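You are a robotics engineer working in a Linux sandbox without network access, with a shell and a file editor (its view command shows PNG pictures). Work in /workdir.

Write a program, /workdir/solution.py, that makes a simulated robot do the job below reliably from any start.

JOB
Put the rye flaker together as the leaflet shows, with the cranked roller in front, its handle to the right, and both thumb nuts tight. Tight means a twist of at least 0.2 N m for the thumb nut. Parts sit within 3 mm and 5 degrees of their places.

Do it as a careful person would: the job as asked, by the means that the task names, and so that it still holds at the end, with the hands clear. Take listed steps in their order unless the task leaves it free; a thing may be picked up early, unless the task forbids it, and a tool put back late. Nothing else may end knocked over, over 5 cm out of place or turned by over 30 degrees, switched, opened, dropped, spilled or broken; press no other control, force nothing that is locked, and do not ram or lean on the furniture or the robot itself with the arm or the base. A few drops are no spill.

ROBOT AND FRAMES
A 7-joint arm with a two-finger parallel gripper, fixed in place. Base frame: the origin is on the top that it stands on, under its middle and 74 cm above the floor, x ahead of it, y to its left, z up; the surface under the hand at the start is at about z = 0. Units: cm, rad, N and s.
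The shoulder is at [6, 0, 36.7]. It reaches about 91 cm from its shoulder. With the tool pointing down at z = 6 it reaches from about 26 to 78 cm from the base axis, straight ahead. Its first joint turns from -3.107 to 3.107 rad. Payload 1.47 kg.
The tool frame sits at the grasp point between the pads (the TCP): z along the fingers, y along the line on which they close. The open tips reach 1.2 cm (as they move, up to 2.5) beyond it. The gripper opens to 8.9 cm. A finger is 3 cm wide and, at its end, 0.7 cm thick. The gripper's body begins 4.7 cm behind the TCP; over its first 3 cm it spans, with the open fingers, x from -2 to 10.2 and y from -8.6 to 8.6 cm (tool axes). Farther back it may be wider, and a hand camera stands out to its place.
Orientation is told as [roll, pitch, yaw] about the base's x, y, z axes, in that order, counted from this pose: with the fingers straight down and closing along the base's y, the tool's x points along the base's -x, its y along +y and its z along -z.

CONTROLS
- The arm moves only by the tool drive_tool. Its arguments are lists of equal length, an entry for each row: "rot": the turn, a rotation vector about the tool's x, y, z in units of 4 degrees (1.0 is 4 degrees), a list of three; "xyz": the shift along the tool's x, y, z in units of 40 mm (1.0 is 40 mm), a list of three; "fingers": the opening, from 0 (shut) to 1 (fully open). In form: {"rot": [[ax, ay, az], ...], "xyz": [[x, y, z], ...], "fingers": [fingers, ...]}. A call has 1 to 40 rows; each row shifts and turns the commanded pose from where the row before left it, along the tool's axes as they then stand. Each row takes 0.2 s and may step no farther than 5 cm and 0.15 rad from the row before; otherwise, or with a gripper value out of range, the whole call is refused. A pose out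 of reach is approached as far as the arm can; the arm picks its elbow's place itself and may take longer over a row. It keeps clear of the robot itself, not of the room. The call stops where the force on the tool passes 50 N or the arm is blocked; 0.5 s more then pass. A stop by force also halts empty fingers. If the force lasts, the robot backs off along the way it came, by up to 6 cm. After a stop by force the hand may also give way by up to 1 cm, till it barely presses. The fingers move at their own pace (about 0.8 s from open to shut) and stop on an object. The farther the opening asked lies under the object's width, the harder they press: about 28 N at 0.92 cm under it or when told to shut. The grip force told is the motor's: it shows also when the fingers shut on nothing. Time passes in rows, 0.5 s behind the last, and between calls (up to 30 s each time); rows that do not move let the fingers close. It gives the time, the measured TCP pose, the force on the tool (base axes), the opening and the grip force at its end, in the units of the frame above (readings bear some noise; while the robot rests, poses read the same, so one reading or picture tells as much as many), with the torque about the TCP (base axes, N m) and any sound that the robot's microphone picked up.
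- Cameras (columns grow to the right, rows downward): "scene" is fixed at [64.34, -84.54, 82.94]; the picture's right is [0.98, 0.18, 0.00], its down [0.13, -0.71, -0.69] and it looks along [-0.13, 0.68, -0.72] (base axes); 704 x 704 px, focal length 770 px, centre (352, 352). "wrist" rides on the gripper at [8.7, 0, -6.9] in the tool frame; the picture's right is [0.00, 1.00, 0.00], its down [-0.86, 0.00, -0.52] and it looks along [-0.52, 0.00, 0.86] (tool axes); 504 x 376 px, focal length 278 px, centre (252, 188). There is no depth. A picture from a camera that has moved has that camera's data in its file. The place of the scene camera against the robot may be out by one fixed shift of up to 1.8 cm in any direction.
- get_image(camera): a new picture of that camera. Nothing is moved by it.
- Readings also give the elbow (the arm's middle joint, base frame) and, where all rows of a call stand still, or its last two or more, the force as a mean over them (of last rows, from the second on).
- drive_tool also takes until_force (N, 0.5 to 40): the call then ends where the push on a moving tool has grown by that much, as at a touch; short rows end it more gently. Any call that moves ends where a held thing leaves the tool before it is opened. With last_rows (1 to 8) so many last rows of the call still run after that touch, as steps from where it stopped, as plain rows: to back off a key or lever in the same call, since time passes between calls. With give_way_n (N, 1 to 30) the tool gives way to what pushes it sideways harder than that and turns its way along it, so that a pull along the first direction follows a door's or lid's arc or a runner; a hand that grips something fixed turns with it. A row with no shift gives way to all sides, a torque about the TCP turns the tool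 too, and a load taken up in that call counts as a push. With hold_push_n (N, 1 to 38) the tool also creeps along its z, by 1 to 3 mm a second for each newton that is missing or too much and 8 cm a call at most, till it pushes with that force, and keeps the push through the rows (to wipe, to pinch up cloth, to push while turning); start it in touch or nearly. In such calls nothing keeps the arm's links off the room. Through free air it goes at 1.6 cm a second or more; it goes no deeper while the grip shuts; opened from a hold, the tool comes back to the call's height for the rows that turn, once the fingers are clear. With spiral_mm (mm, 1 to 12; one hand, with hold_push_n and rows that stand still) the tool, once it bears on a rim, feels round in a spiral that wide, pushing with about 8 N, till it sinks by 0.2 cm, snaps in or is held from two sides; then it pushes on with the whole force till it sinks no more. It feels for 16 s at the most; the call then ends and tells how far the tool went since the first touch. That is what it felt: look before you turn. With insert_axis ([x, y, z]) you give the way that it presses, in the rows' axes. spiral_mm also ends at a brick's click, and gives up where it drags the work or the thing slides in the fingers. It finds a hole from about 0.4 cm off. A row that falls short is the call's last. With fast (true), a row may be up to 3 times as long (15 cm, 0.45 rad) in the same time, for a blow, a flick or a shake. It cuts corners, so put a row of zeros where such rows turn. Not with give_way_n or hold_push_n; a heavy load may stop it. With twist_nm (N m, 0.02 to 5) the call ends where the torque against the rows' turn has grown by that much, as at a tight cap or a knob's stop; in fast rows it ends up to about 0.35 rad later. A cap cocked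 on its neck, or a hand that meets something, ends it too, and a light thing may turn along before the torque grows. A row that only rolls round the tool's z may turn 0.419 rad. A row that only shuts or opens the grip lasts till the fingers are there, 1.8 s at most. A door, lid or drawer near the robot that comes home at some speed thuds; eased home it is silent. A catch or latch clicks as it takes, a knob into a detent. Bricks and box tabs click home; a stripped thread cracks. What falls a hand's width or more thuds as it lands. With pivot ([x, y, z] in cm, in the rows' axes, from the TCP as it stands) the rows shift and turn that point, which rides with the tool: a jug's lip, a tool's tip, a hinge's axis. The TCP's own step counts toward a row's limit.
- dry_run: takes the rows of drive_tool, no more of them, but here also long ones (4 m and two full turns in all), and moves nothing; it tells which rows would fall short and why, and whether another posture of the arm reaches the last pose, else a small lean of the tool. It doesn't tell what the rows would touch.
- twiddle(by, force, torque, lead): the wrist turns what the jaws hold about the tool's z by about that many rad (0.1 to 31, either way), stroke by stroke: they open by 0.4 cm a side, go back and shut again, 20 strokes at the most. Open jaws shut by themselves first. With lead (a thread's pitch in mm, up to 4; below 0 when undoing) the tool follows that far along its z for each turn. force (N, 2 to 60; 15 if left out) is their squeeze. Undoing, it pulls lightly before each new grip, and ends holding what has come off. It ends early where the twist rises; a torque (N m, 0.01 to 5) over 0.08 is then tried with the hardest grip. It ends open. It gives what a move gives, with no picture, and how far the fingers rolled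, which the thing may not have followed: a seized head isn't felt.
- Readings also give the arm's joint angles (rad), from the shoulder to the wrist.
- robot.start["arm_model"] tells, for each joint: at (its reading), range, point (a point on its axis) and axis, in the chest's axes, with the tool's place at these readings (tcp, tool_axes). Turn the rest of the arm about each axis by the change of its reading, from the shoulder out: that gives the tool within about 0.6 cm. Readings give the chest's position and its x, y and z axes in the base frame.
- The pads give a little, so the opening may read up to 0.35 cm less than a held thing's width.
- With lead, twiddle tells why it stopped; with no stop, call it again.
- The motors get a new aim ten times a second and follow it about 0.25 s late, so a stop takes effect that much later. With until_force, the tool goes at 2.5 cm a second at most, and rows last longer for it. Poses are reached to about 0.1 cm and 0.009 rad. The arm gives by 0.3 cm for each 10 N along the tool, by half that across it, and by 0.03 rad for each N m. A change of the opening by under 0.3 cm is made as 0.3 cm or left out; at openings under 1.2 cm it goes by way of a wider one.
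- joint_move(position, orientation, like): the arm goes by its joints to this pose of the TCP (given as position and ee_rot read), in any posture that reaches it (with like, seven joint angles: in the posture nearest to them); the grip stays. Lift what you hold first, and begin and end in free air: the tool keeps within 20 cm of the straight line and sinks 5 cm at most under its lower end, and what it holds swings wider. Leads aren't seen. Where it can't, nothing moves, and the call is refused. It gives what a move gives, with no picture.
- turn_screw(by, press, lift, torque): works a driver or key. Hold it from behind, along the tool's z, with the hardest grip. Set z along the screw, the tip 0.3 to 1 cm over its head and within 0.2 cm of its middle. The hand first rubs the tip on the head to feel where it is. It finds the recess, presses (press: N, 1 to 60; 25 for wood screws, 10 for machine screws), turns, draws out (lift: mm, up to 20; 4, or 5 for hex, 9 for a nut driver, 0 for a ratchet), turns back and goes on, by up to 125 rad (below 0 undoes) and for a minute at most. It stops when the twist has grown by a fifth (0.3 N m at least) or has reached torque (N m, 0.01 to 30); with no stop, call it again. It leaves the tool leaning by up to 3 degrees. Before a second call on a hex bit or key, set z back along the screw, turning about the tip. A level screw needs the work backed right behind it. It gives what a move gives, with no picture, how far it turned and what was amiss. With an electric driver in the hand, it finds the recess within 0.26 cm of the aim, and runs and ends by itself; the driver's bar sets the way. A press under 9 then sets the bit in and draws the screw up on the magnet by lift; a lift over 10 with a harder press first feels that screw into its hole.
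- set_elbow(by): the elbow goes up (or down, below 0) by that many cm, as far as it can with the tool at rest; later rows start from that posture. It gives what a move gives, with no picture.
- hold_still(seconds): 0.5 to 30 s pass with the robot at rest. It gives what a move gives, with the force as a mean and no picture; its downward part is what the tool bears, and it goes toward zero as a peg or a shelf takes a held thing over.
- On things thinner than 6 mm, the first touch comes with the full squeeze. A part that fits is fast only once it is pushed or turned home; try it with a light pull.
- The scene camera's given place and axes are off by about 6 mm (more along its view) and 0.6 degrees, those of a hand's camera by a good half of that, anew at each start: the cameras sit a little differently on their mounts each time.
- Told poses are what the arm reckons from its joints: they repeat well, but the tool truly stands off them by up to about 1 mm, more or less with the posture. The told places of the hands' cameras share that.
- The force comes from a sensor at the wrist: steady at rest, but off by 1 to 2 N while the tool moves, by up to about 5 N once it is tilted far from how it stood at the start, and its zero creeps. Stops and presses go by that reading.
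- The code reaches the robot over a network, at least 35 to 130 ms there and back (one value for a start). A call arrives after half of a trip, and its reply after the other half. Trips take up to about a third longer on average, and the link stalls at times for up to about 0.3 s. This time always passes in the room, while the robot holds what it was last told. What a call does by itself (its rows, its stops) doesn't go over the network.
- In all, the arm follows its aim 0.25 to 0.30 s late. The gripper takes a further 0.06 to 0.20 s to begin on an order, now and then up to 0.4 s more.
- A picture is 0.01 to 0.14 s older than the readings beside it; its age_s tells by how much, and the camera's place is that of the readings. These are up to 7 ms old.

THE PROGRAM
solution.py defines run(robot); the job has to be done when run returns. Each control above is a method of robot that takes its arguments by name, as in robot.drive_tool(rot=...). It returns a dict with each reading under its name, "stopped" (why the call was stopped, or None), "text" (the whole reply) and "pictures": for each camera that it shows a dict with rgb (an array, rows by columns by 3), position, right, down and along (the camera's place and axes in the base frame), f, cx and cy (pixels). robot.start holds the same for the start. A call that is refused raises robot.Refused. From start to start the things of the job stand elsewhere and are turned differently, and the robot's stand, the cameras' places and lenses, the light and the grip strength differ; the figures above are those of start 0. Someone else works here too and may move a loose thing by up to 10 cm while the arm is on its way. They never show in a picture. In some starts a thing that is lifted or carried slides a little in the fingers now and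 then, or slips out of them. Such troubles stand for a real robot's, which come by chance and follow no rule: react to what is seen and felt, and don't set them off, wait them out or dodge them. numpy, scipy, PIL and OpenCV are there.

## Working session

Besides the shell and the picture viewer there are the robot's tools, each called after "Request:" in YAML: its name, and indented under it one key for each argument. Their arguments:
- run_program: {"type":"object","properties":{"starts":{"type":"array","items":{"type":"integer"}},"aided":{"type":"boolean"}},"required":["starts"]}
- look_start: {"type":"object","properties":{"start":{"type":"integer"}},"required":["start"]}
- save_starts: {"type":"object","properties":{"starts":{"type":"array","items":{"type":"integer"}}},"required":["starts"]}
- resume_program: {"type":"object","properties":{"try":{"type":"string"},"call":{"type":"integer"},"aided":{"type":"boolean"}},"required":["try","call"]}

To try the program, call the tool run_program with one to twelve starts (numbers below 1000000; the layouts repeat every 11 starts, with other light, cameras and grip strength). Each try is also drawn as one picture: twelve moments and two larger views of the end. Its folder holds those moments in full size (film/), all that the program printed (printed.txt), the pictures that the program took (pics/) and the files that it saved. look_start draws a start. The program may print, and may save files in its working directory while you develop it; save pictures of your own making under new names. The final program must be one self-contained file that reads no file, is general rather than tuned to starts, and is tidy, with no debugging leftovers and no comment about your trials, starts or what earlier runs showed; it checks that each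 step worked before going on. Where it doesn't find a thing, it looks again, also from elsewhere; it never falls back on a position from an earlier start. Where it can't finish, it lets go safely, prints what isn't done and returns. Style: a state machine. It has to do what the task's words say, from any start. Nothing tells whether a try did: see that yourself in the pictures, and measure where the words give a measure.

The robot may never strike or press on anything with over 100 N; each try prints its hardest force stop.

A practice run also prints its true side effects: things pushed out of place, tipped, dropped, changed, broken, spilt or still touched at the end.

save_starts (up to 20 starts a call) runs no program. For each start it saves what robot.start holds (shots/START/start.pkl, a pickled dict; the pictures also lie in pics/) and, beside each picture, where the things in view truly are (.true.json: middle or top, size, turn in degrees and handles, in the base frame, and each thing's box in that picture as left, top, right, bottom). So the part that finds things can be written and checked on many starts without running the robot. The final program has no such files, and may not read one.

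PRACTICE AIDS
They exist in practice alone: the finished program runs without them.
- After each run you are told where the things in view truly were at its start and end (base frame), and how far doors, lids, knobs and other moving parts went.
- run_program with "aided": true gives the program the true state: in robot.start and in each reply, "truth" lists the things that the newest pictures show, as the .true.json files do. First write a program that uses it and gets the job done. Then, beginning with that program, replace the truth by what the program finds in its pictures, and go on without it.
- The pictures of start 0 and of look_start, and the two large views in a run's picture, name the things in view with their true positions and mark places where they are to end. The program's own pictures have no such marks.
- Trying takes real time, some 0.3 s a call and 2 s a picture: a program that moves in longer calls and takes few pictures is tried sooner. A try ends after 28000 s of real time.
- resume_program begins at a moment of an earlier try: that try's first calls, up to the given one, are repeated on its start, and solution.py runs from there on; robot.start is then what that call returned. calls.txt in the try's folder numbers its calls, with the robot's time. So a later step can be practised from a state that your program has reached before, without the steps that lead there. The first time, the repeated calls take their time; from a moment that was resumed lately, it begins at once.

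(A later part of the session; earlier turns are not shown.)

```bash
cd /workdir && cat src/j_job.py; cat build.py; cat w/ed.py
```

```text
# ---------------------------------------------------------------- the job

MOST_TRIES = 40  # plans and troubles in one step


class Job:
    """The state machine. Each state is a method that returns the next state; a Trouble leads to `recover`."""

    def __init__(self, robot):
        self.robot, self.hand = robot, Hand(robot)
        self.arm, self.world, self.planner = self.hand.arm, self.hand.world, self.hand.planner
        self.eyes = Eyes(self.hand)
        self.step = self.thing = self.grip = self.path = None
        self.parking = False  # the thing in hand is only to be set down elsewhere
        self.fallen = set()  # the kinds of which a part may have fallen
        self.tries = collections.Counter()

    def run(self):
        state = self.rise
        while state:
            try:
                state = state()
            except Exception as trouble:  # whatever it is, the part in hand must not be left hanging
                print("trouble:", trouble)
                state = None if state == self.give_up else self.recover

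    @property
    def frame(self):
        return self.world.one("frame")

    def seat(self, height=0.0):
        """The pose of the part that far over its seat."""
        return shifted(self.frame.T @ self.path[-1], height * UP)

    # ------------------------------------------------------------ getting to know the table

    def rise(self):
        """Bring the hand high over the table, away from the walls and from the arm itself."""
        arm, world = self.arm, self.world
        world.add_table(View(self.robot.start["pictures"]["scene"]))
        cells = world.cells(radius=55.0)
        cramped = np.maximum(18 - world.inside_rim(cells), 0) + np.maximum(38 - arm.joints.radius(cells.T), 0)
        start = cells[np.argmin(np.linalg.norm(cells - arm.aim[:3, 3], axis=1) + 5 * cramped)]
        for x, y in (arm.aim[:2, 3], start[:2]):
            arm.line(pose((x, y, 36.0), arm.aim[:3, :3]))
        arm.unwind()
        return self.survey

    def survey(self):
        """Look over the table for the leaflet and the frame."""
        eyes, world = self.eyes, self.world
        self.tries[None] += 4
        eyes.scan()
        if eyes.views and not world.one("leaflet"):
            eyes.spot_leaflet()
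        if not world.one("leaflet"):
            raise Trouble("the leaflet was not found")
        world.unknown = 11.0
        T, score = eyes.search("frame", world.cells(), [np.eye(4)], eyes.views)
        if score < DOUBTFUL:
            raise Trouble("the frame was not found")
        world.things.append(Thing("frame", T))
        return self.calibrate

    def calibrate(self):
        """See the frame from all sides; that tells how the camera sits on the hand."""
        eyes, frame, leaflet, views = self.eyes, self.frame, self.world.one("leaflet"), []
        for turn in (-2.4, -0.8, 0.8, 2.4):
            views += self.hand.look_at(frame.at + 7 * UP, 22.0, turns=(turn, 0.8 * turn, 1.15 * turn), pitches=(0, 0.2))
        eyes.views += views
        if len(views) < 3 or not eyes.calibrate(frame, views):
            self.world.forget(frame)
            raise Trouble("the frame does not look as it should")
        leaflet.T = Search("leaflet", eyes.views).settle(leaflet.T, 1.0)[0]
        return self.find

    def find(self):
        """Look for the missing parts: where one was lost, then all over the table, then lying in any way."""
        eyes, world, lost = self.eyes, self.world, self.hand.lost
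        world.unknown, self.hand.lost = 11.0, None
        if lost is not None:
            eyes.look_round(lost, 36.0, (0, -1.6, 1.6))
        eyes.spot_parts(world.cells() if lost is None else world.cells(lost, 25.0), self.fallen)
        for scan in range(3):
            if world.missing():
                eyes.scan()
                eyes.spot_parts(world.cells(), self.fallen | set(world.missing() if scan else ()))
        world.unknown, eyes.views = 8.5, []
        if world.missing():
            print("not found:", ", ".join(world.missing()))
        return self.choose

    # ------------------------------------------------------------ taking a part

    def choose(self):
        """Take up the leaflet's next step."""
        self.step = next((step for step in STEPS if step not in self.world.seated), None)
        if self.step is None:
            return self.inspect
        return self.plan if self.world.loose(self.step.kind) else self.give_up

    def plan(self):
        """Choose a part and a grip; a part may first have to go to a better place."""
        self.tries[self.step] += 1
        if self.hand.lost is not None:
            return self.find
        if self.tries[self.step] > MOST_TRIES:
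            return self.give_up
        self.thing = self.world.loose(self.step.kind)[0]
        if self.thing.kind == "catcher" and self.thing.carrier:
            return self.push
        move = self.planner.move_for(self.step)
        if move is None:
            print(f"no way to bring the {self.step.kind} to its seat")
            return self.give_up
        self.thing, self.grip, self.parking = move
        return self.reach

    def reach(self):
        """Go over the part and look at it once more: it or a neighbour may have been moved."""
        thing, grip, before = self.thing, self.grip, self.thing.T
        self.arm.grip(grip.opening)
        self.hand.travel(backed(grip.tool(before), APPROACH))
        view = self.hand.look()
        if not self.eyes.measure(thing, view):
            self.hand.lose(thing if thing.carrier in (None, self.frame) else thing.carrier, thing.middle)
            raise Trouble(f"the {thing.kind} is not where it was")
        far, angle = gap(before, thing.T)
        if self.eyes.notice_changes(view, [thing, thing.carrier]) or far > 1.5 or angle > 0.3:
            return self.plan
        return self.take if np.isfinite(self.planner.pick_cost(thing, thing.T, grip)) else self.plan

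    def take(self):
        """Come down round the part, grip it and lift it clear."""
        hand, thing = self.hand, self.thing
        tool = self.grip.tool(thing.T)
        hand.line(backed(tool, 5.5))
        if hand.feel(backed(tool, 4.0), 5.0, 2.5) or not self.eyes.still_there(thing, hand.look()):
            raise Trouble(f"the {thing.kind} is no longer before the fingers")
        if hand.feel(tool, 5.0, 2.5) and gap(self.arm.tool, tool)[0] > 0.2:
            raise Trouble(f"the fingers met something on the way to the {thing.kind}")
        guided = thing.carrier is self.frame
        hand.close_on(thing, self.grip)
        if not guided:
            hand.line(shifted(tool, LIFT * UP), speed=8.0)
        elif hand.feel(shifted(tool, (self.step.entry + 0.6) * UP), 10.0, 2.5):
            return self.screw if thing.kind == "nut" else self.insert
        return self.park if self.parking else self.carry

    def park(self):
        """Set the part down on a free place, or in its rest or holder."""
        hand, thing, grip = self.hand, self.thing, self.grip
        seating = self.planner.seating(thing, self.step) if thing.kind == self.step.kind else ()
        parking = functools.partial(self.planner.parking, thing, thing.T, grip)
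        place, grip.place = parking(seating) or grip.place or parking(()), None
        if place is None:
            raise Trouble(f"no place to set the {thing.kind} down")
        T, carrier = place
        hand.travel(grip.tool(shifted(T, 5 * UP)))
        hand.unloaded = self.arm.rest()
        view = hand.look()
        with contextlib.suppress(Trouble):  # a part that hangs askew is set down all the same
            hand.follow_slide(view)
        if carrier:
            slot = inverse(carrier.T) @ T
            self.eyes.measure(carrier, view)
            T = carrier.T @ slot
        hand.bring(shifted(T, LIFT * UP), speed=8.0, settle=1)
        hand.lead(T, 0.5 if carrier else 1.2)
        hand.let_go(T @ inverse(roll_of(thing.kind, T)) if carrier else T, carrier)  # a crank swings down
        if grip.topples:
            self.fallen.add(thing.kind)
            hand.lose(thing, thing.middle)
        return self.plan

    # ------------------------------------------------------------ seating it

    def carry(self):
        """Bring the part over its seat."""
        planner, thing = self.planner, self.thing
        self.path = planner.way_in(thing, planner.ways_in(thing, self.step), self.grip)[1]
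        if self.path is None:
            return self.park
        self.hand.travel(self.grip.tool(self.frame.T @ self.path[0]))
        return self.align

    def align(self):
        """Measure the part and the frame in one picture, from high up and again just over the guides."""
        hand = self.hand
        hand.unloaded = self.arm.rest()
        for height in (1.1, 0.7):
            view = hand.look()
            slid = hand.follow_slide(view)
            if not self.eyes.measure_frame(view):
                if not self.eyes.measure(self.frame, view):
                    raise Trouble("the frame is not where it was")
                return self.back_out
            if slid and self.planner.way_in(self.thing, [(0, self.path)], self.grip)[1] is None:
                return self.back_out
            hand.bring(shifted(self.frame.T @ self.path[1], (self.step.entry + height) * UP), speed=8.0, settle=2)
        return {"catcher": self.slide, "nut": self.screw}.get(self.step.kind, self.insert)

    def insert(self):
        self.hand.lead(self.seat(), min(1.3, self.step.entry - 0.5))
        self.hand.let_go(self.seat(), self.frame)
        return self.check

    def slide(self):
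        """Lower the catcher before its rails and slide it in as far as the hand can go."""
        hand, start = self.hand, self.frame.T @ self.path[1]
        hand.lead(shifted(start, -0.1 * UP), 0.6)
        hand.line(shifted(self.arm.aim, 0.15 * UP))
        hand.lead(self.seat(), 0.3, self.frame.T[:3, 1], beyond=0.0)
        hand.let_go(self.seat(-0.1), self.frame)
        return self.push

    def push(self):
        """Push the catcher home."""
        hand, catcher = self.hand, self.thing
        way = self.planner.shove(placed(inverse(self.frame.T), catcher.at)[1], [catcher], 0.2)
        if way is None:
            raise Trouble("no room to push the catcher")
        opening, (above, start, end, away) = way
        self.arm.grip(opening)
        hand.travel(above)
        if hand.feel(start, 5.0, 2.5):
            raise Trouble("the fingers met something before the catcher")
        self.tries["push"] += 1
        hand.feel(end, min(3.0 + 2 * self.tries["push"], 20.0), 2.0)
        hand.line(away, speed=10.0, settle=1)
        return self.check

    def screw(self):
        """Put the nut on its stud, run it down, and turn it till it has borne the tight twist twice in a row."""
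        hand, arm, tight = self.hand, self.arm, []
        hand.lead(self.seat(THREAD_START), 0.55)
        for _ in range(2):
            if hand.left_to(self.seat(), -UP) > 0.15:
                arm.run_down()
        arm.grip(self.grip.loose + 0.3)
        while tight[-2:] != [True, True] and len(tight) < 12:
            tight.append(arm.stroke(self.seat(0.45 + tip_reach(self.grip.width))[:3, 3], self.grip.loose + 0.3))
        hand.gripped = 0.0
        hand.let_go(self.seat(), self.frame)
        if not all(tight[-2:]):
            raise Trouble("the nut does not come tight")
        return self.check

    def check(self):
        """See that the part sits in its seat."""
        view = self.hand.look()
        self.eyes.measure_frame(view)
        if not self.eyes.in_seat(self.thing, self.step, [view]):
            raise Trouble(f"the {self.thing.kind} does not sit in its seat")
        self.world.seated[self.step] = self.thing
        return self.choose

    # ------------------------------------------------------------ troubles and the end

    def recover(self):
        """Get clear of whatever went wrong, and go on from what is known now."""
        arm, hand = self.arm, self.hand
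        self.tries[self.step] += 2
        if self.tries[self.step] > MOST_TRIES:
            return self.give_up
        if self.step is None:
            return self.find if self.frame else self.rise
        self.planner.snags.append(arm.aim)
        if hand.load:
            return self.back_out
        if self.thing not in self.world.things and self.thing.carrier in (None, self.frame):
            self.fallen.add(self.thing.kind)
        arm.grip(max(arm.opening, arm.width, self.grip.loose))
        if arm.aim[2, 3] < STUD_TOP + 4:
            arm.feel(backed(arm.aim, APPROACH), 10.0)
        return self.plan

    def back_out(self):
        """Draw the held part out of its guides; try again once, and after that grip it anew."""
        arm, frame = self.arm, self.frame
        self.tries[self.step] += 1
        rise = STUD_TOP + 1.5 - self.planner.lowest(arm.aim, arm.width, self.hand.load)
        if np.linalg.norm((arm.aim[:3, 3] - frame.at)[:2]) > 18:
            rise = LIFT
        self.hand.feel(shifted(arm.aim, max(rise, 0.5) * UP), 20.0, 2.5)
        return self.park if self.parking or self.tries[self.step] % 6 < 3 else self.carry

    def inspect(self):
        """Look at the whole flaker from two sides, with the hand well clear."""
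        eyes, world = self.eyes, self.world
        eyes.look_round(self.frame.at + 10 * UP, 30.0, (-1.2, 1.2))
        views, eyes.views = eyes.views, []
        for step, thing in list(world.seated.items()):
            shown = sum(len(visible_edges(thing.shape, thing.T, view, world.shapes([thing]))[0]) for view in views)
            if shown > 100 and not eyes.in_seat(thing, step, views):
                del world.seated[step]
                return self.choose
        print("the flaker is together")
        return None

    def give_up(self):
        """Set down what is held, go clear and tell what is left."""
        arm, hand = self.arm, self.hand
        try:
            if hand.load:
                self.park()
        except (Trouble, self.robot.Refused):
            if hand.load:
                arm.feel(shifted(arm.aim, -arm.aim[2, 3] * UP), 4.0)
                arm.grip(self.grip.loose)
        arm.feel(shifted(arm.aim, APPROACH * UP), 10.0)
        print("not done:", ", ".join(step.kind for step in STEPS if step not in self.world.seated))
        return None


def run(robot):
    Job(robot).run()
import sys,glob
src=''.join(open(f).read() for f in sorted(glob.glob('/workdir/src/[a-z]_*.py')))
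for extra in sys.argv[1:]: src+='\n'+open(extra).read()
open('/workdir/solution.py','w').write(src)
compile(src,'solution.py','exec')
def sub(f,a,b):
    f='/workdir/src/'+f if '/' not in f else f
    s=open(f).read(); assert s.count(a)==1,(f,a,s.count(a)); open(f,'w').write(s.replace(a,b))
def cut(f,a,b,new):
    f='/workdir/src/'+f if '/' not in f else f
    s=open(f).read(); i=s.index(a); j=s.index(b,i) if b else len(s); open(f,'w').write(s[:i]+new+s[j:])
```

```bash
cd /workdir && python3 build.py w/dbg.py && cp -r src w/src_before30
```

```text
(no output)
```

Request:
run_program:
  starts: [41,42,44,45,46,47]

```text
start 41: the program ran to its end; ended at 1114 s after 546 calls; force stops 0; side effects: none; picture: runs/030_start41/film.png
truly, at the start (base frame, cm): flaker frame middle [42.3, -33.3, 6.9], turned -165.0 degrees; enamel catcher middle [75.0, -45.5, 1.7], turned 161.0 degrees; bronze bearing middle [50.7, -12.0, 1.5], turned -128.0 degrees; black keeper middle [67.0, -30.2, 1.3], turned 125.0 degrees; green panel middle [60.4, -37.7, 3.3], turned -169.0 degrees; bronze bearing middle [61.6, -22.8, 1.5], turned -59.0 degrees; black keeper middle [56.0, -1.6, 1.3], turned 78.0 degrees; green panel middle [61.4, -43.1, 3.3], turned -169.0 degrees; cranked roller middle [15.2, -36.7, 5.4], turned -164.0 degrees; plain roller middle [20.2, -43.3, 7.8], turned -164.0 degrees; top plate middle [16.4, -17.3, 1.1], turned -108.0 degrees; thumb nut middle [24.5, -28.5, 0.8], turned 173.0 degrees; thumb nut middle [30.0, -37.9, 0.8], turned -158.0 degrees; roller rest middle [19.1, -39.5, 4.0], turned -164.0 degrees; leaflet middle [37.6, -59.3, 13.3], turned 178.0 degrees
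truly, at the end (base frame, cm): flaker frame middle [42.2, -33.3, 6.9], turned -165.0 degrees; enamel catcher middle [42.5, -34.5, 3.1], turned -165.0 degrees; bronze bearing middle [47.1, -34.4, 7.5], turned 15.0 degrees; green panel middle [41.6, -30.7, 8.8], turned 15.0 degrees; black keeper middle [47.1, -34.4, 10.3], turned -165.0 degrees; cranked roller middle [39.4, -34.3, 6.1], turned -166.0 degrees; plain roller middle [43.3, -37.5, 8.5], turned 15.0 degrees; top plate middle [42.8, -35.4, 12.7], turned 14.0 degrees; copper hopper middle [42.8, -35.5, 16.0], turned 15.0 degrees; thumb nut middle [45.9, -29.4, 13.2], turned -1.0 degrees; leaflet middle [37.6, -59.3, 13.3], turned 178.0 degrees; panel holder middle [60.9, -40.3, 1.1], turned -168.0 degrees; roller rest middle [19.0, -39.4, 4.0], turned -163.0 degrees
trouble: the catcher has left the fingers
trouble: the cranked roller has left the fingers
trouble: the hopper is not where it was
the flaker is together

start 42: the program ran to its end; ended at 965 s after 501 calls; force stops 0; side effects: none; picture: runs/030_start42/film.png
truly, at the start (base frame, cm): flaker frame middle [37.6, -21.7, 6.9], turned -51.0 degrees; enamel catcher middle [38.2, 18.5, 1.7], turned -133.0 degrees; bronze bearing middle [29.1, -7.9, 1.5], turned 27.0 degrees; black keeper middle [22.3, 10.6, 1.3], turned 50.0 degrees; green panel middle [48.0, 4.9, 3.3], turned -22.0 degrees; bronze bearing middle [51.6, 22.8, 1.5], turned 13.0 degrees; black keeper middle [41.9, -4.5, 1.3], turned -155.0 degrees; green panel middle [50.1, 10.0, 3.3], turned -22.0 degrees; cranked roller middle [73.1, -21.3, 5.4], turned -57.0 degrees; plain roller middle [77.9, -14.6, 7.8], turned -57.0 degrees; top plate middle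 [56.5, -43.1, 1.1], turned 132.0 degrees; copper hopper middle [73.1, -47.3, 3.6], turned -15.0 degrees; thumb nut middle [61.7, -33.6, 0.8], turned 161.0 degrees; thumb nut middle [50.0, -26.7, 0.8], turned -28.0 degrees
truly, at the end (base frame, cm): flaker frame middle [37.5, -21.7, 6.9], turned -51.0 degrees; enamel catcher middle [38.5, -20.9, 3.1], turned -51.0 degrees; bronze bearing middle [42.1, -23.7, 7.5], turned -51.0 degrees; black keeper middle [42.1, -23.6, 10.3], turned -51.0 degrees; green panel middle [35.5, -23.5, 8.8], turned -51.0 degrees; cranked roller middle [39.6, -23.9, 6.1], turned -51.0 degrees; plain roller middle [40.8, -18.9, 8.5], turned -51.0 degrees; top plate middle [39.3, -20.3, 12.7], turned -51.0 degrees; copper hopper middle [39.3, -20.3, 16.0], turned 129.0 degrees; thumb nut middle [46.1, -20.5, 13.2], turned 119.0 degrees; thumb nut middle [32.5, -20.0, 13.2], turned -66.0 degrees; panel holder middle [49.1, 7.5, 1.1], turned -22.0 degrees; roller rest middle [74.6, -16.6, 4.0], turned -57.0 degrees
trouble: the cranked roller has left the fingers
the flaker is together

start 44: the program ran to its end; ended at 985 s after 503 calls; force stops 0; side effects: none; picture: runs/030_start44/film.png
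truly, at the start (base frame, cm): flaker frame middle [47.2, -15.1, 6.9], turned -49.0 degrees; enamel catcher middle [20.9, -5.9, 1.7], turned -131.0 degrees; bronze bearing middle [38.3, -6.5, 1.5], turned 151.0 degrees; black keeper middle [36.5, 22.7, 1.3], turned -60.0 degrees; green panel middle [43.8, 0.8, 3.3], turned -43.0 degrees; bronze bearing middle [55.8, 4.8, 1.5], turned 35.0 degrees; black keeper middle [46.9, 12.9, 1.3], turned -124.0 degrees; green panel middle [47.6, 4.9, 3.3], turned -43.0 degrees; cranked roller middle [70.9, -22.4, 5.4], turned -43.0 degrees; plain roller middle [74.0, -14.8, 7.8], turned -43.0 degrees; top plate middle [61.9, -38.9, 1.1], turned 44.0 degrees; copper hopper middle [76.5, -44.4, 3.6], turned -41.0 degrees; thumb nut middle [50.2, -29.2, 0.8], turned -90.0 degrees; thumb nut middle [60.1, -24.7, 0.8], turned -52.0 degrees; panel holder middle [45.7, 2.9, 1.1], turned -43.0 degrees; leaflet middle [71.3, 7.7, 13.3], turned -45.0 degrees
truly, at the end (base frame, cm): flaker frame middle [47.2, -15.1, 6.9], turned -49.0 degrees; enamel catcher middle [48.1, -14.3, 3.1], turned -49.0 degrees; bronze bearing middle [51.8, -16.9, 7.5], turned -49.0 degrees; black keeper middle [51.8, -16.9, 10.3], turned 131.0 degrees; green panel middle [45.2, -16.9, 8.8], turned -49.0 degrees; cranked roller middle [49.4, -17.2, 6.1], turned -49.0 degrees; plain roller middle [50.4, -12.2, 8.5], turned 131.0 degrees; top plate middle [48.9, -13.6, 12.7], turned -49.0 degrees; copper hopper middle [48.9, -13.6, 16.0], turned 131.0 degrees; thumb nut middle [42.1, -13.5, 13.2], turned -174.0 degrees; thumb nut middle [55.7, -13.6, 13.2], turned -119.0 degrees; panel holder middle [45.7, 2.9, 1.1], turned -43.0 degrees; roller rest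 middle [71.3, -17.6, 4.0], turned -43.0 degrees; leaflet middle [71.3, 7.7, 13.3], turned -45.0 degrees
the flaker is together

start 45: the program ran to its end; ended at 1333 s after 684 calls; force stops 0; side effects: none; picture: runs/030_start45/film.png
truly, at the start (base frame, cm): flaker frame middle [46.4, -15.0, 6.9], turned 87.0 degrees; enamel catcher middle [81.6, -23.9, 1.7], turned 49.0 degrees; bronze bearing middle [64.4, -5.8, 1.5], turned -8.0 degrees; black keeper middle [52.9, -37.6, 1.3], turned -85.0 degrees; green panel middle [59.4, -25.5, 3.3], turned -180.0 degrees; bronze bearing middle [74.1, -7.5, 1.5], turned 2.0 degrees; black keeper middle [49.6, -1.4, 1.3], turned 121.0 degrees; green panel middle [59.5, -31.0, 3.3], turned -180.0 degrees; cranked roller middle [19.8, -27.6, 5.4], turned 173.0 degrees; plain roller middle [21.8, -35.6, 7.8], turned 173.0 degrees; top plate middle [23.7, -5.8, 1.1], turned -55.0 degrees; copper hopper middle [1.8, -25.0, 3.6], turned -24.0 degrees; thumb nut middle [40.6, -31.0, 0.8], turned 97.0 degrees; thumb nut middle [31.0, -17.6, 0.8], turned -21.0 degrees; panel holder middle [59.5, -28.2, 1.1], turned -180.0 degrees
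truly, at the end (base frame, cm): flaker frame middle [46.4, -15.0, 6.9], turned 87.0 degrees; enamel catcher middle [45.2, -14.9, 3.1], turned 87.0 degrees; black keeper middle [44.4, -10.5, 10.3], turned 86.0 degrees; green panel middle [49.1, -15.1, 8.8], turned 87.0 degrees; bronze bearing middle [44.4, -10.5, 7.5], turned 87.0 degrees; cranked roller middle [46.4, -11.9, 6.1], turned 87.0 degrees; plain roller middle [42.1, -14.8, 8.5], turned -93.0 degrees; top plate middle [44.1, -14.9, 12.7], turned -94.0 degrees; copper hopper middle [44.1, -14.8, 16.0], turned -94.0 degrees; thumb nut middle [48.9, -19.7, 13.2], turned 175.0 degrees; thumb nut middle [39.3, -10.1, 13.2], turned 49.0 degrees; panel holder middle [59.5, -28.2, 1.1], turned -180.0 degrees; roller rest middle [22.3, -31.7, 4.0], turned 173.0 degrees; leaflet middle [42.1, -51.2, 13.3], turned 180.0 degrees
trouble: the catcher has left the fingers
trouble: the keeper is no longer before the fingers
trouble: the keeper has left the fingers
the flaker is together

start 46: the program ran to its end; ended at 905 s after 477 calls; force stops 0; side effects: none; picture: runs/030_start46/film.png
truly, at the start (base frame, cm): flaker frame middle [57.7, -0.8, 6.9], turned 152.0 degrees; enamel catcher middle [45.9, 11.7, 1.7], turned 145.0 degrees; bronze bearing middle [34.3, 25.3, 1.5], turned 140.0 degrees; black keeper middle [57.1, 34.6, 1.3], turned -134.0 degrees; green panel middle [68.3, 13.8, 3.3], turned -133.0 degrees; bronze bearing middle [48.1, 26.9, 1.5], turned -97.0 degrees; black keeper middle [56.7, 47.6, 1.3], turned 97.0 degrees; green panel middle [72.4, 10.1, 3.3], turned -133.0 degrees; cranked roller middle [37.9, -17.0, 5.4], turned -116.0 degrees; plain roller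 middle [46.1, -17.7, 7.8], turned -116.0 degrees; top plate middle [23.5, -1.3, 1.1], turned -20.0 degrees; copper hopper middle [24.2, -29.1, 3.6], turned -66.0 degrees; thumb nut middle [31.8, 7.7, 0.8], turned -101.0 degrees; thumb nut middle [38.2, -3.6, 0.8], turned -164.0 degrees; roller rest middle [42.6, -16.0, 4.0], turned -116.0 degrees
truly, at the end (base frame, cm): flaker frame middle [57.7, -0.8, 6.9], turned 152.0 degrees; enamel catcher middle [57.2, -1.8, 3.1], turned 152.0 degrees; bronze bearing middle [52.7, -0.7, 7.5], turned 152.0 degrees; green panel middle [59.0, 1.7, 8.8], turned 152.0 degrees; black keeper middle [52.8, -0.6, 10.3], turned 152.0 degrees; cranked roller middle [54.9, 0.5, 6.1], turned 152.0 degrees; plain roller middle [55.7, -4.6, 8.5], turned -28.0 degrees; top plate middle [56.7, -2.7, 12.7], turned -28.0 degrees; copper hopper middle [56.7, -2.7, 16.0], turned -28.0 degrees; thumb nut middle [50.3, -5.1, 13.2], turned 20.0 degrees; thumb nut middle [63.0, -0.4, 13.2], turned -31.0 degrees; leaflet middle [68.8, -17.9, 13.3], turned -135.0 degrees; panel holder middle [70.4, 11.9, 1.1], turned -132.0 degrees; roller rest middle [42.6, -15.9, 4.0], turned -116.0 degrees
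the flaker is together

start 47: the program ran to its end; ended at 1067 s after 564 calls; force stops 0; side effects: none; picture: runs/030_start47/film.png
truly, at the start (base frame, cm): flaker frame middle [37.1, 32.2, 6.9], turned -106.0 degrees; enamel catcher middle [47.4, 64.5, 1.7], turned -14.0 degrees; bronze bearing middle [43.2, 17.4, 1.5], turned 72.0 degrees; black keeper middle [37.5, 71.9, 1.3], turned -21.0 degrees; green panel middle [24.4, 47.8, 3.3], turned -95.0 degrees; bronze bearing middle [18.6, 34.4, 1.5], turned 12.0 degrees; black keeper middle [18.8, 63.3, 1.3], turned 142.0 degrees; green panel middle [29.9, 47.2, 3.3], turned -95.0 degrees; cranked roller middle [37.9, 1.9, 5.4], turned -96.0 degrees; plain roller middle [45.8, 4.0, 7.8], turned -96.0 degrees; top plate middle [23.5, 4.8, 1.1], turned -16.0 degrees; copper hopper middle [25.0, -10.9, 3.6], turned -97.0 degrees; thumb nut middle [9.3, 31.0, 0.8], turned 142.0 degrees; thumb nut middle [28.2, 19.5, 0.8], turned 123.0 degrees; panel holder middle [27.2, 47.5, 1.1], turned -95.0 degrees
truly, at the end (base frame, cm): flaker frame middle [37.1, 32.2, 6.9], turned -106.0 degrees; enamel catcher middle [38.3, 31.8, 3.1], turned -106.0 degrees; green panel middle [34.5, 32.9, 8.8], turned -107.0 degrees; bronze bearing middle [40.5, 35.8, 7.5], turned -106.0 degrees; black keeper middle [40.6, 35.7, 10.3], turned -107.0 degrees; cranked roller middle [36.4, 29.2, 6.1], turned -106.0 degrees; plain roller middle [41.2, 30.9, 8.5], turned 73.0 degrees; top plate middle [39.4, 31.5, 12.7], turned 74.0 degrees; copper hopper middle [39.4, 31.5, 16.0], turned 74.0 degrees; thumb nut middle [35.7, 37.3, 13.2], turned 29.0 degrees; leaflet middle [60.9, 30.0, 13.3], turned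 -90.0 degrees; panel holder middle [27.1, 47.5, 1.1], turned -96.0 degrees; roller rest middle [41.9, 4.4, 4.0], turned -96.0 degrees
the flaker is together
```

```bash
cd /workdir && ls runs/030_start41 runs/030_start41/film; cat runs/030_start41/printed.txt | head -20; for s in 41 42 45; do echo ---- $s; grep -nE ">>>|cpu|!!|REFUSED" runs/030_start$s/log.txt; done
```

```text
runs/030_start41:
calls.txt
film
film.png
log.txt
pics
printed.txt
shots.pkl
solution.py
start.pkl

runs/030_start41/film:
00_0s.png
01_25s.png
02_75s.png
03_141s.png
04_184s.png
05_237s.png
06_337s.png
07_416s.png
08_515s.png
09_635s.png
10_978s.png
11_1114s.png
trouble: the catcher has left the fingers
trouble: the cranked roller has left the fingers
trouble: the hopper is not where it was
the flaker is together
---- 41
43:   cpu 12.1
170:   cpu 40.5
173:   cpu 4.6
198:   cpu 3.2
199:>>> trouble: the catcher has left the fingers
223:   cpu 10.8
226:   cpu 4.3
415:   cpu 3.0
475:>>> trouble: the cranked roller has left the fingers
1070:>>> trouble: the hopper is not where it was
1094:   cpu 11.6
1191:>>> the flaker is together
---- 42
36:   cpu 5.1
164:   cpu 36.6
167:   cpu 3.0
382:>>> trouble: the cranked roller has left the fingers
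793:   cpu 3.3
1061:   cpu 3.2
1114:>>> the flaker is together
---- 45
35:   cpu 12.2
162:   cpu 39.3
165:   cpu 5.3
202:   cpu 4.4
204:   cpu 3.7
228:>>> trouble: the catcher has left the fingers
251:   cpu 11.5
254:   cpu 9.9
295:   cpu 7.5
297:   cpu 11.5
307:   cpu 3.1
309:   cpu 3.4
503:   cpu 4.0
730:>>> trouble: the keeper is no longer before the fingers
801:>>> trouble: the keeper has left the fingers
825:   cpu 5.0
1411:>>> the flaker is together
```

View /workdir/runs/030_start41/film.png

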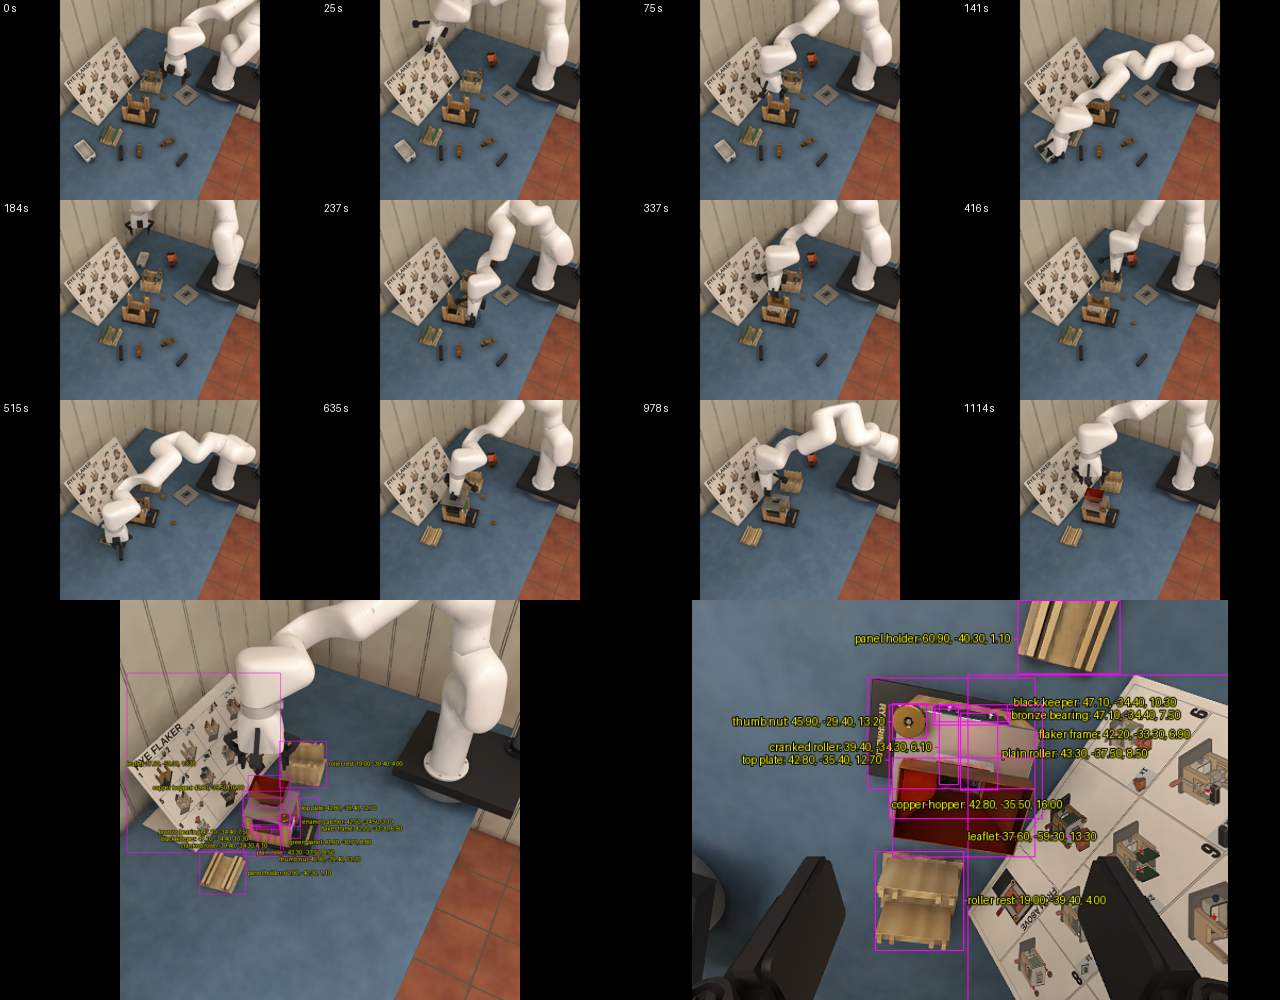

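```bash
cd /workdir && sed -n 171,262p runs/030_start41/log.txt | cut -c1-210
```

```text
    leaflet [ 37.88 -49.44] 178 | frame [ 42.77 -35.47] -165 | rest [ 19.04 -39.52] 16 | cranked roller [ 18.   -35.84] -163 | plain roller [ 20.13 -43.25] 15 | holder [ 60.88 -40.36] 11 | panel [ 61.39 -43.03]
== plan catcher None
   cpu 4.6
    grip tilt 30 w 2.2 cost 3.57 park True at [ 74.61 -46.54  -0.01]
== reach catcher catcher
58 drive 1  t 132.9 [ 63.05 -39.7   21.75] F [ 0.   0.4 -0.1] w 4.16 0.0 q   
59 joint 0  t 134.7 [ 72.65 -39.07  12.21] F [-0.1  0.  -0.1] w 4.16 0.2 q [-0.6  1.   0.1  1.3  0.1  0.3 -0.3]  
60 drive 2  t 135.8 [ 72.65 -39.07  10.16] F [-0.2  0.3 -0.2] w 4.16 0.1 q   
61 picture 17
    among catcher 0.72 [ 74.54 -46.48  -0.  ] up 1.00
    measure catcher True [-0.05  0.11  0.01] 0.2 
== take catcher catcher
62 drive 1  t 137.4 [ 73.32 -39.24   8.92] F [-0.1  0.4  0. ] w 4.16 0.0 q   
63 drive 4 {'until_force': 5.0} t 138.8 [ 74.01 -39.52   7.56] F [ 0.   0.3 -0.1] w 4.16 0.1 q   
64 picture 18
    fit catcher score 0.64 d [-0.02 -0.06  0.1 ] r [ 0.22 -0.14  0.13]
65 drive 9 {'until_force': 5.0} t 141.4 [ 75.91 -40.19   4.21] F [-0.1  0.4  0. ] w 4.16 0.1 q   
66 drive 1  t 142.6 [ 75.91 -40.16   4.19] F [0.  0.6 0. ] w 2.28 28.0 q   
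67 drive 2  t 143.7 [ 75.92 -40.17   4.19] F [-0.2  0.6 -0.1] w 2.28 28.3 q   
68 picture 19
    fit catcher score 0.36 d [-0.05  0.02 -0.03] r [-0.03 -0.03 -0.  ]
69 drive 3  t 145.1 [ 75.9  -40.22   6.28] F [-0.1  0.4 -1.5] w 2.28 27.6 q   
== park catcher catcher
70 drive 12  t 151.2 [ 75.9  -40.11  30.34] F [ 0.   0.4 -1.2] w 2.28 27.4 q   
71 joint 0  t 153.6 [ 42.98 -58.78  35.01] F [ 0.   0.3 -1.2] w 2.28 28.0 q [-1.   0.4 -0.   1.6  0.2  0.6 -0.3]  
72 joint 0  t 156.0 [  8.25 -52.21  33.23] F [ 0.   0.4 -1.1] w 2.28 27.7 q [-1.4 -0.1 -0.2  2.4  0.2  0.4 -0.3]  
73 drive 13  t 158.8 [  8.23 -52.2    9.4 ] F [0.  0.2 0. ] w 0.97 0.1 q  stopped in row 12: the held thing left the tool; the commanded pose is now the measured on 
   cpu 3.2
>>> trouble: the catcher has left the fingers
== recover catcher catcher
74 drive 1  t 160.8 [  8.09 -52.15   9.4 ] F [-0.1  0.3  0. ] w 3.04 0.1 q   
75 drive 14 {'until_force': 10.0} t 164.3 [  7.44 -48.74  15.41] F [-0.2  0.3 -0.2] w 3.04 0.0 q   
== plan catcher catcher
    grip tilt 29 w 2.2 cost 3.57 park True at [ 74.56 -46.43   0.  ]
== find catcher catcher
76 drive 1  t 165.9 [  7.43 -48.73  15.42] F [-0.1  0.3 -0.2] w 8.88 0.0 q   
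77 joint 0  t 168.1 [  8.38 -56.48  26.29] F [-0.1  0.3 -0.1] w 8.88 0.1 q [-1.5  0.3 -0.   1.9  0.   0.9 -0. ]  
78 picture 20
79 drive 1  t 169.1 [  8.41 -56.47  26.32] F [-0.2  0.2 -0.1] w 8.88 0.0 q   
80 joint 0  t 171.8 [  3.98 -52.24  26.29] F [0.  0.1 0. ] w 8.88 0.1 q [-1.6  0.2 -0.   1.9 -0.1  1.   1.6]  
81 picture 21
82 drive 1  t 172.8 [  3.99 -52.25  26.29] F [0.  0.2 0. ] w 8.88 0.0 q   
83 joint 0  t 177.3 [ 12.44 -51.9   26.35] F [-0.1  0.2  0. ] w 8.88 0.0 q [-1.5  0.2  0.   1.9  0.1  1.  -1.6]  
84 picture 22
    among catcher 0.81 [  2.7  -55.26   3.4 ] up -1.00
85 drive 1  t 180.5 [ 12.47 -51.91  26.35] F [-0.1  0.3 -0.1] w 8.88 0.1 q   
86 joint 0  t 184.2 [  1.86 -56.29  22.29] F [-0.2  0.3 -0.1] w 8.88 0.1 q [-1.6  0.4 -0.1  1.9 -0.1  0.8  0.9]  
87 picture 23
88 drive 1  t 185.2 [  1.85 -56.3   22.33] F [ 0.   0.3 -0.1] w 8.88 0.1 q   
89 joint 0  t 188.2 [  5.34 -56.5   22.33] F [-0.3  0.3  0.2] w 8.88 0.1 q [-1.6  0.4  0.   1.9  0.1  0.8 -1. ]  
90 picture 24
    among catcher 0.80 [  2.62 -55.06  -0.  ] up 1.00
   cpu 10.8
    leaflet [ 37.88 -49.44] 178 | frame [ 42.77 -35.47] -165 | rest [ 19.04 -39.52] 16 | cranked roller [ 18.   -35.84] -163 | plain roller [ 20.13 -43.25] 15 | holder [ 60.88 -40.36] 11 | panel [ 61.39 -43.03]
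== plan catcher catcher
   cpu 4.3
    grip tilt 0 w 5.6 cost 0.18 park False at [  2.62 -55.06  -0.  ]
== reach catcher catcher
91 drive 1  t 201.8 [  5.35 -56.5   22.33] F [-0.2  0.3  0.1] w 7.57 0.2 q   
92 joint 0  t 205.2 [  6.27 -54.09  11.84] F [-0.2  0.1 -0.1] w 7.57 0.0 q [-1.5  0.5 -0.   2.   0.   0.6  1.3]  
93 drive 2  t 206.2 [  6.29 -54.13   9.86] F [0.1 0.2 0. ] w 7.57 0.0 q   
94 picture 25
    measure catcher True [0.24 0.04 0.  ] 0.2 
== take catcher catcher
95 drive 1  t 208.2 [  6.58 -54.18   8.27] F [-0.2  0.2  0.1] w 7.57 0.1 q   
96 drive 3 {'until_force': 5.0} t 209.5 [  6.61 -54.09   6.71] F [-0.1  0.2  0. ] w 7.57 0.2 q   
97 picture 26
    fit catcher score 0.75 d [-0.03  0.07  0.09] r [0.49 0.2  0.19]
98 drive 8 {'until_force': 5.0} t 211.9 [  6.67 -54.19   2.86] F [-0.2  0.3  0. ] w 7.57 0.0 q   
99 drive 1  t 213.3 [  6.67 -54.18   2.86] F [-0.2  0.5  0.3] w 5.59 27.8 q   
100 drive 2  t 214.6 [  6.67 -54.18   2.86] F [-0.3  0.1  0.2] w 5.59 27.9 q   
101 picture 27
    fit catcher score 0.59 d [ 0.09 -0.02 -0.08] r [ 0.02  0.01 -0.03]
102 drive 3  t 216.0 [  6.55 -54.19   5.07] F [-0.1  0.3 -1.3] w 5.59 28.2 q   
== carry catcher catcher
103 drive 7  t 219.1 [  6.6  -54.21  19.06] F [-0.1  0.4 -1.2] w 5.59 27.7 q   
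104 joint 0  t 221.7 [ 38.79 -20.25  22.76] F [-0.2  0.4 -1.1] w 5.59 28.0 q [-0.6 -0.1  0.   2.5  0.   0.8  0.8]  
105 drive 4  t 223.1 [ 38.8  -20.3   17.74] F [-0.1  0.3 -0.9] w 5.59 28.3 q   
== align catcher catcher
106 drive 3  t 225.1 [ 38.74 -20.21  17.74] F [-0.1  0.3 -0.9] w 5.59 27.3 q   
107 picture 28
    fit None score 0.82 d [-0.01  0.    0.25] r [-0.06 -2.9   0.02]
    fit None score 0.83 d [0.   0.   0.25] r [-0.07 -2.97  0.03]
    fit None score 0.82 d [0.01 0.   0.15] r [-0.06 -2.99  0.02]
    fit None score 0.82 d [0.   0.   0.16] r [-0.07 -2.97  0.02]
    hold SLID 
    fit frame score 0.00 d [0. 0. 0.] r [0. 0. 0.]
    frame True [ 42.77 -35.47   0.05] -165.37 
108 drive 13  t 228.9 [ 38.8  -20.15   6.69] F [ 0.   0.2 -0.7] w 5.59 28.4 q   
109 picture 29
    fit None score 0.81 d [-0.03  0.    0.  ] r [-0.07  0.36  0.02]
    fit None score 0.81 d [-0.02  0.   -0.  ] r [-0.07  0.35  0.02]
```

```bash
cd /workdir && sed -n 700,850p runs/030_start45/log.txt | cut -c1-210
```

```text
    frame True [ 44.18 -14.91  -0.02] 86.46 
321 drive 3  t 560.2 [ 43.92 -19.31  15.37] F [-0.2  0.2 -0.4] w 1.6 24.9 q   
== insert keeper keeper
322 drive 10 {'until_force': 4.0} t 562.8 [ 43.95 -19.31  12.16] F [-0.3  0.1  1. ] w 1.6 25.0 q  stopped in row 10: the force on the tool changed by as much as was asked; the commanded po 
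323 drive 1  t 564.1 [ 43.96 -19.31  12.16] F [-0.1  0.   0.2] w 2.48 0.0 q   
324 drive 1  t 564.9 [ 43.96 -19.31  12.16] F [-0.1  0.1  0.2] w 2.48 0.0 q   
325 drive 7  t 567.0 [ 43.91 -19.29  19.18] F [0.  0.1 0.1] w 2.48 0.0 q   
== check keeper keeper
326 picture 71
    fit frame score 0.82 d [0.02 0.   0.  ] r [ 0.   -0.01  0.04]
    frame True [ 44.18 -14.89  -0.02] 86.5 
    fit keeper score 0.78 d [ 0.01  0.   -0.01] r [-0.16  0.03  0.23]
    fit keeper score 0.82 d [ 0.01 -0.18 -0.28] r [-0.99  0.02 -0.06]
    fit keeper score 0.51 d [-0.01 -0.13 -0.15] r [ 0.42 -0.06  0.01]
    fit keeper score 0.36 d [-0.01 -0.05 -0.14] r [ 0.31 -0.09 -0.88]
    fit keeper score 0.39 d [ 0.08 -0.1  -0.19] r [-0.07  0.56 -1.02]
    in_seat keeper True 
== plan keeper keeper
    grip tilt 0 w 1.6 cost 0.00 park False at [ 52.93 -37.7   -0.01]
== reach keeper keeper
327 drive 1  t 569.1 [ 43.9  -19.29  19.16] F [-0.1  0.2  0.1] w 3.59 0.1 q   
328 joint 0  t 571.1 [ 52.97 -37.72  12.18] F [0.2 0.2 0. ] w 3.59 0.0 q [-0.7  0.7 -0.   1.6  0.   0.8 -0.8]  
329 drive 2  t 572.1 [ 52.95 -37.67  10.14] F [-0.2  0.1  0.1] w 3.59 0.1 q   
330 picture 72
    measure keeper True [ 0.06 -0.02 -0.  ] 0.1 
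== take keeper keeper
331 drive 1  t 573.6 [ 52.92 -37.75   8.74] F [-0.1  0.   0.1] w 3.59 0.0 q   
332 drive 4 {'until_force': 5.0} t 575.0 [ 52.92 -37.81   7.26] F [-0.1  0.1  0.2] w 3.59 0.1 q   
333 picture 73
    fit keeper score 0.05 d [0.09 0.07 0.03] r [-0.12  0.12  0.43]
>>> trouble: the keeper is no longer before the fingers
== recover keeper keeper
334 drive 1  t 576.0 [ 52.91 -37.8    7.27] F [-0.1  0.1  0.2] w 3.59 0.0 q   
335 drive 15 {'until_force': 10.0} t 579.7 [ 52.89 -37.77  14.31] F [-0.4  0.2  0.1] w 3.59 0.0 q   
== plan keeper keeper
    grip tilt 0 w 1.6 cost 0.00 park False at [ 53.   -37.72  -0.01]
== reach keeper keeper
336 drive 1  t 581.4 [ 52.89 -37.77  14.29] F [-0.2  0.1  0. ] w 3.59 0.1 q   
337 joint 0  t 585.9 [ 53.01 -37.74  12.25] F [-0.1  0.2  0.2] w 3.59 0.0 q [-0.6  0.7 -0.   1.7  0.   0.8  2.3]  
338 drive 2  t 586.9 [ 52.96 -37.71  10.15] F [-0.2 -0.1 -0.4] w 3.59 0.1 q   
339 picture 74
    among keeper 0.82 [ 60.36 -35.87   0.  ] up 1.00
    measure keeper True [7.36 1.85 0.01] 0.9 
== plan keeper keeper
    grip tilt 0 w 7.9 cost 2.00 park True at [ 60.36 -35.87   0.  ]
== reach keeper keeper
340 drive 1  t 590.7 [ 53.03 -37.69  10.19] F [-0.1  0.   0.1] w 8.88 0.1 q   
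341 joint 0  t 593.4 [ 60.35 -35.91  10.82] F [-0.3  0.2  0. ] w 8.88 0.0 q [-0.6  0.9 -0.   1.4  0.   0.9  0.9]  
342 drive 2  t 594.4 [ 60.33 -35.83   8.81] F [-0.3  0.2  0.1] w 8.88 0.1 q   
343 picture 75
    among keeper 0.69 [ 60.55 -35.85  -0.01] up 1.00
    measure keeper True [ 0.19  0.02 -0.01] 0.6 
== take keeper keeper
344 drive 1  t 595.9 [ 60.51 -35.92   7.47] F [-0.3  0.2  0.1] w 8.88 0.2 q   
345 drive 4 {'until_force': 5.0} t 597.4 [ 60.51 -35.88   5.78] F [-0.1  0.1  0. ] w 8.88 0.2 q   
346 picture 76
    fit keeper score 0.56 d [ 0.06  0.02 -0.13] r [0.08 2.85 0.32]
347 drive 8 {'until_force': 5.0} t 599.8 [ 60.52 -35.77   1.91] F [-0.2  0.2  0.1] w 8.88 0.0 q   
348 drive 1  t 601.0 [ 60.51 -35.76   1.91] F [-0.5  0.4  0.8] w 7.88 24.8 q   
349 drive 2  t 602.0 [ 60.5  -35.76   1.91] F [-0.1  0.2  0.5] w 7.88 24.8 q   
350 picture 77
    fit keeper score 0.67 d [ 0.13 -0.    0.  ] r [-0.18  5.28  0.15]
351 drive 3  t 603.5 [ 60.46 -35.91   3.98] F [-0.1  0.2 -0.4] w 7.88 24.5 q   
== park keeper keeper
352 drive 4  t 605.8 [ 60.44 -35.85  10.98] F [-0.2  0.1 -0.1] w 7.88 25.1 q   
353 joint 0  t 607.2 [63.9  -0.95 10.92] F [ 0.2 -0.1 -0.3] w 7.88 24.8 q [-0.   0.7 -0.   1.8  0.   0.7  0.9]  
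354 drive 3  t 608.5 [63.89 -0.91  6.99] F [-0.1  0.3 -0.3] w 7.88 24.5 q   
355 drive 3  t 609.8 [63.9  -0.91  6.98] F [-0.1  0.4 -0.3] w 7.88 25.0 q   
356 picture 78
    fit None score 0.64 d [0.06 0.   0.04] r [-0.02  1.77  0.01]
    fit None score 0.64 d [0.06 0.   0.04] r [-0.02  1.82  0.01]
    fit None score 0.64 d [0.06 0.   0.02] r [-0.02  1.73  0.01]
    fit None score 0.64 d [0.06 0.   0.02] r [-0.02  1.79  0.02]
    hold  
357 drive 4  t 612.0 [63.93 -0.96  4.11] F [-0.1  0.2 -0.4] w 7.88 25.3 q   
358 drive 7 {'until_force': 4.0} t 614.2 [63.96 -0.97  1.92] F [-0.1  0.4  0.4] w 7.88 25.2 q  stopped in row 7: the force on the tool changed by as much as was asked; the commanded pos 
359 drive 1  t 615.2 [63.96 -0.97  1.91] F [-0.2  0.2  0. ] w 8.76 0.0 q   
360 drive 1  t 616.1 [63.96 -0.97  1.91] F [-0.3  0.2  0. ] w 8.76 0.0 q   
361 drive 7  t 618.1 [63.86 -0.89  8.94] F [-0.1  0.2 -0.1] w 8.76 0.1 q   
== plan keeper keeper
    grip tilt 0 w 1.6 cost 0.00 park False at [63.98 -0.98  0.  ]
== reach keeper keeper
362 drive 1  t 620.3 [63.87 -0.9   8.92] F [-0.2  0.2  0. ] w 3.59 0.0 q   
363 drive 1  t 621.4 [63.84 -0.92 10.94] F [-0.1  0.3  0.1] w 3.63 0.0 q   
364 joint 0  t 624.0 [63.98 -0.97 12.21] F [-0.1  0.1  0. ] w 3.63 0.1 q [-0.   0.6  0.   1.8 -0.   0.7 -0.7]  
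365 drive 2  t 625.1 [63.97 -1.03 10.25] F [-0.1  0.2  0.1] w 3.59 0.1 q   
366 picture 79
    measure keeper True [ 0.13  0.01 -0.  ] 0.9 
== take keeper keeper
367 drive 1  t 626.2 [64.05 -0.92  8.66] F [-0.6  0.1  0.3] w 3.63 0.0 q   
368 drive 3 {'until_force': 5.0} t 627.4 [64.03 -0.94  7.11] F [-0.2  0.1  0.1] w 3.59 0.1 q   
369 picture 80
    fit keeper score 0.92 d [-0.02  0.09 -0.17] r [ 0.46  0.05 -0.08]
370 drive 8 {'until_force': 5.0} t 629.8 [64.1  -0.91  3.11] F [0.1 0.3 0.3] w 3.63 0.1 q   
371 drive 1  t 631.1 [64.11 -0.94  3.17] F [-0.2  0.2  0.3] w 1.6 24.8 q   
372 drive 2  t 632.1 [64.1  -0.94  3.17] F [0.2 0.2 0.1] w 1.6 24.4 q   
373 picture 81
    fit keeper score 0.73 d [-0.03  0.03  0.08] r [-0.03 -0.33  0.06]
374 drive 3  t 633.6 [63.98 -0.93  5.39] F [-0.1  0.3 -0.3] w 1.6 25.2 q   
== carry keeper keeper
375 drive 4  t 635.3 [64.02 -0.94 13.26] F [-0.2  0.1  0.2] w 0.44 0.1 q  stopped in row 4: the held thing left the tool; the commanded pose is now the measured one 
>>> trouble: the keeper has left the fingers
== recover keeper keeper
376 drive 1  t 636.6 [64.01 -0.94 13.23] F [-0.2  0.2  0.1] w 2.56 0.0 q   
377 drive 14 {'until_force': 10.0} t 640.0 [64.05 -0.93 20.27] F [-0.1  0.2  0. ] w 2.56 0.0 q   
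== plan keeper keeper
    grip tilt 0 w 1.6 cost 0.00 park False at [64.11 -0.97 -0.  ]
== find keeper keeper
378 drive 1  t 641.9 [64.06 -0.94 20.25] F [-0.1  0.2  0. ] w 8.84 0.0 q   
379 joint 0  t 643.5 [68.3  -1.02 26.34] F [-0.2  0.1  0. ] w 8.84 0.0 q [-0.   0.5 -0.   1.6  0.   1.   0. ]  
380 picture 82
381 drive 1  t 644.5 [68.33 -0.97 26.36] F [-0.2  0.1  0.2] w 8.84 0.0 q   
382 joint 0  t 647.2 [63.85 -5.29 26.32] F [-0.2  0.3  0. ] w 8.84 0.0 q [-0.   0.4 -0.1  1.7 -0.1  1.1  1.6]  
383 picture 83
384 drive 1  t 648.3 [63.82 -5.25 26.34] F [-0.2  0.2  0.1] w 8.84 0.2 q   
385 joint 0  t 652.8 [63.99  3.33 26.4 ] F [-0.3  0.2  0.2] w 8.84 0.0 q [-0.   0.4  0.1  1.7  0.1  1.1 -1.6]  
386 picture 84
    among keeper 0.90 [64.58 -1.48  0.79] up 0.00
387 drive 1  t 654.5 [63.99  3.32 26.39] F [-0.3  0.1  0.1] w 8.84 0.1 q   
388 joint 0  t 658.3 [66.71 -4.23 21.51] F [-0.2  0.3  0.3] w 8.84 0.1 q [ 0.   0.5 -0.1  1.7 -0.1  0.9  0.9]  
389 picture 85
390 drive 1  t 659.3 [66.7  -4.23 21.52] F [-0.2  0.4  0.3] w 8.84 0.1 q   
391 joint 0  t 662.3 [66.88 -0.78 21.39] F [-0.2  0.4  0.2] w 8.84 0.1 q [-0.1  0.5  0.   1.7  0.1  0.9 -0.9]  
392 picture 86
    among keeper 0.92 [66.22 -3.37  0.8 ] up -0.00
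   cpu 5.0
    leaflet [ 42.15 -41.53] 179 | frame [ 44.18 -14.89] 86 | rest [ 22.32 -31.73] 172 | cranked roller [ 46.23 -15.01] 86 | plain roller [ 42.14 -14.76] 86 | holder [ 59.5  -28.25] -179 | panel [ 59.42 -31.01] 
== plan keeper keeper
    grip tilt 52 w 7.9 cost 4.72 park True at [66.22 -3.37  0.8 ]
== reach keeper keeper
393 drive 1  t 667.6 [66.88 -0.76 21.4 ] F [-0.2  0.3  0.3] w 8.84 0.0 q   
394 joint 0  t 669.9 [61.28 -0.82 12.94] F [-0.2  0.2  0.2] w 8.84 0.2 q [ 0.7  0.7 -0.7  2.  -0.   0.6  0.2]  
395 joint 0  t 672.1 [61.48  2.28 26.7 ] F [-0.1  0.3 -0.3] w 8.84 0.0 q [ 1.5  0.8 -1.4  2.3 -0.1  0.3  1.4]  
396 drive 11  t 674.9 [61.44  2.28  6.6 ] F [-0.2  0.2  0.2] w 8.84 0.0 q   
397 picture 87
    among keeper 0.74 [64.61 -1.46  0.8 ] up 0.00
    measure keeper True [-1.61  1.92  0.  ] 180.0 
== plan keeper keeper
    grip tilt 0 w 2.5 cost 1.00 park True at [64.61 -1.46  0.8 ]
== reach keeper keeper
398 drive 1  t 678.4 [61.43  2.27  6.62] F [-0.2  0.2  0.2] w 4.47 0.0 q   
399 drive 10  t 681.3 [61.46  2.28 26.64] F [-0.1  0.1  0.1] w 4.47 0.0 q   
400 joint 0  t 683.0 [60.84 -1.91 12.35] F [0.  0.2 0.3] w 4.47 0.0 q [ 0.7  0.7 -0.7  2.  -0.1  0.6  1.9]  
401 joint 0  t 684.7 [65.41 -2.36 17.67] F [0.  0.1 0. ] w 4.47 0.0 q [-0.   0.6 -0.   1.7  0.   0.9  2.4]  
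402 drive 5  t 686.4 [65.46 -2.41  9.65] F [-0.3  0.2  0.3] w 4.47 0.1 q   
403 picture 88
    measure keeper True [-0.04 -0.04 -0.  ] 0.1 
== take keeper keeper
404 drive 1  t 687.6 [65.36 -2.5   8.21] F [0.  0.1 0.2] w 4.47 0.1 q   
405 drive 4 {'until_force': 5.0} t 689.0 [65.41 -2.45  6.67] F [-0.3  0.2  0.2] w 4.47 0.1 q   
406 picture 89
```

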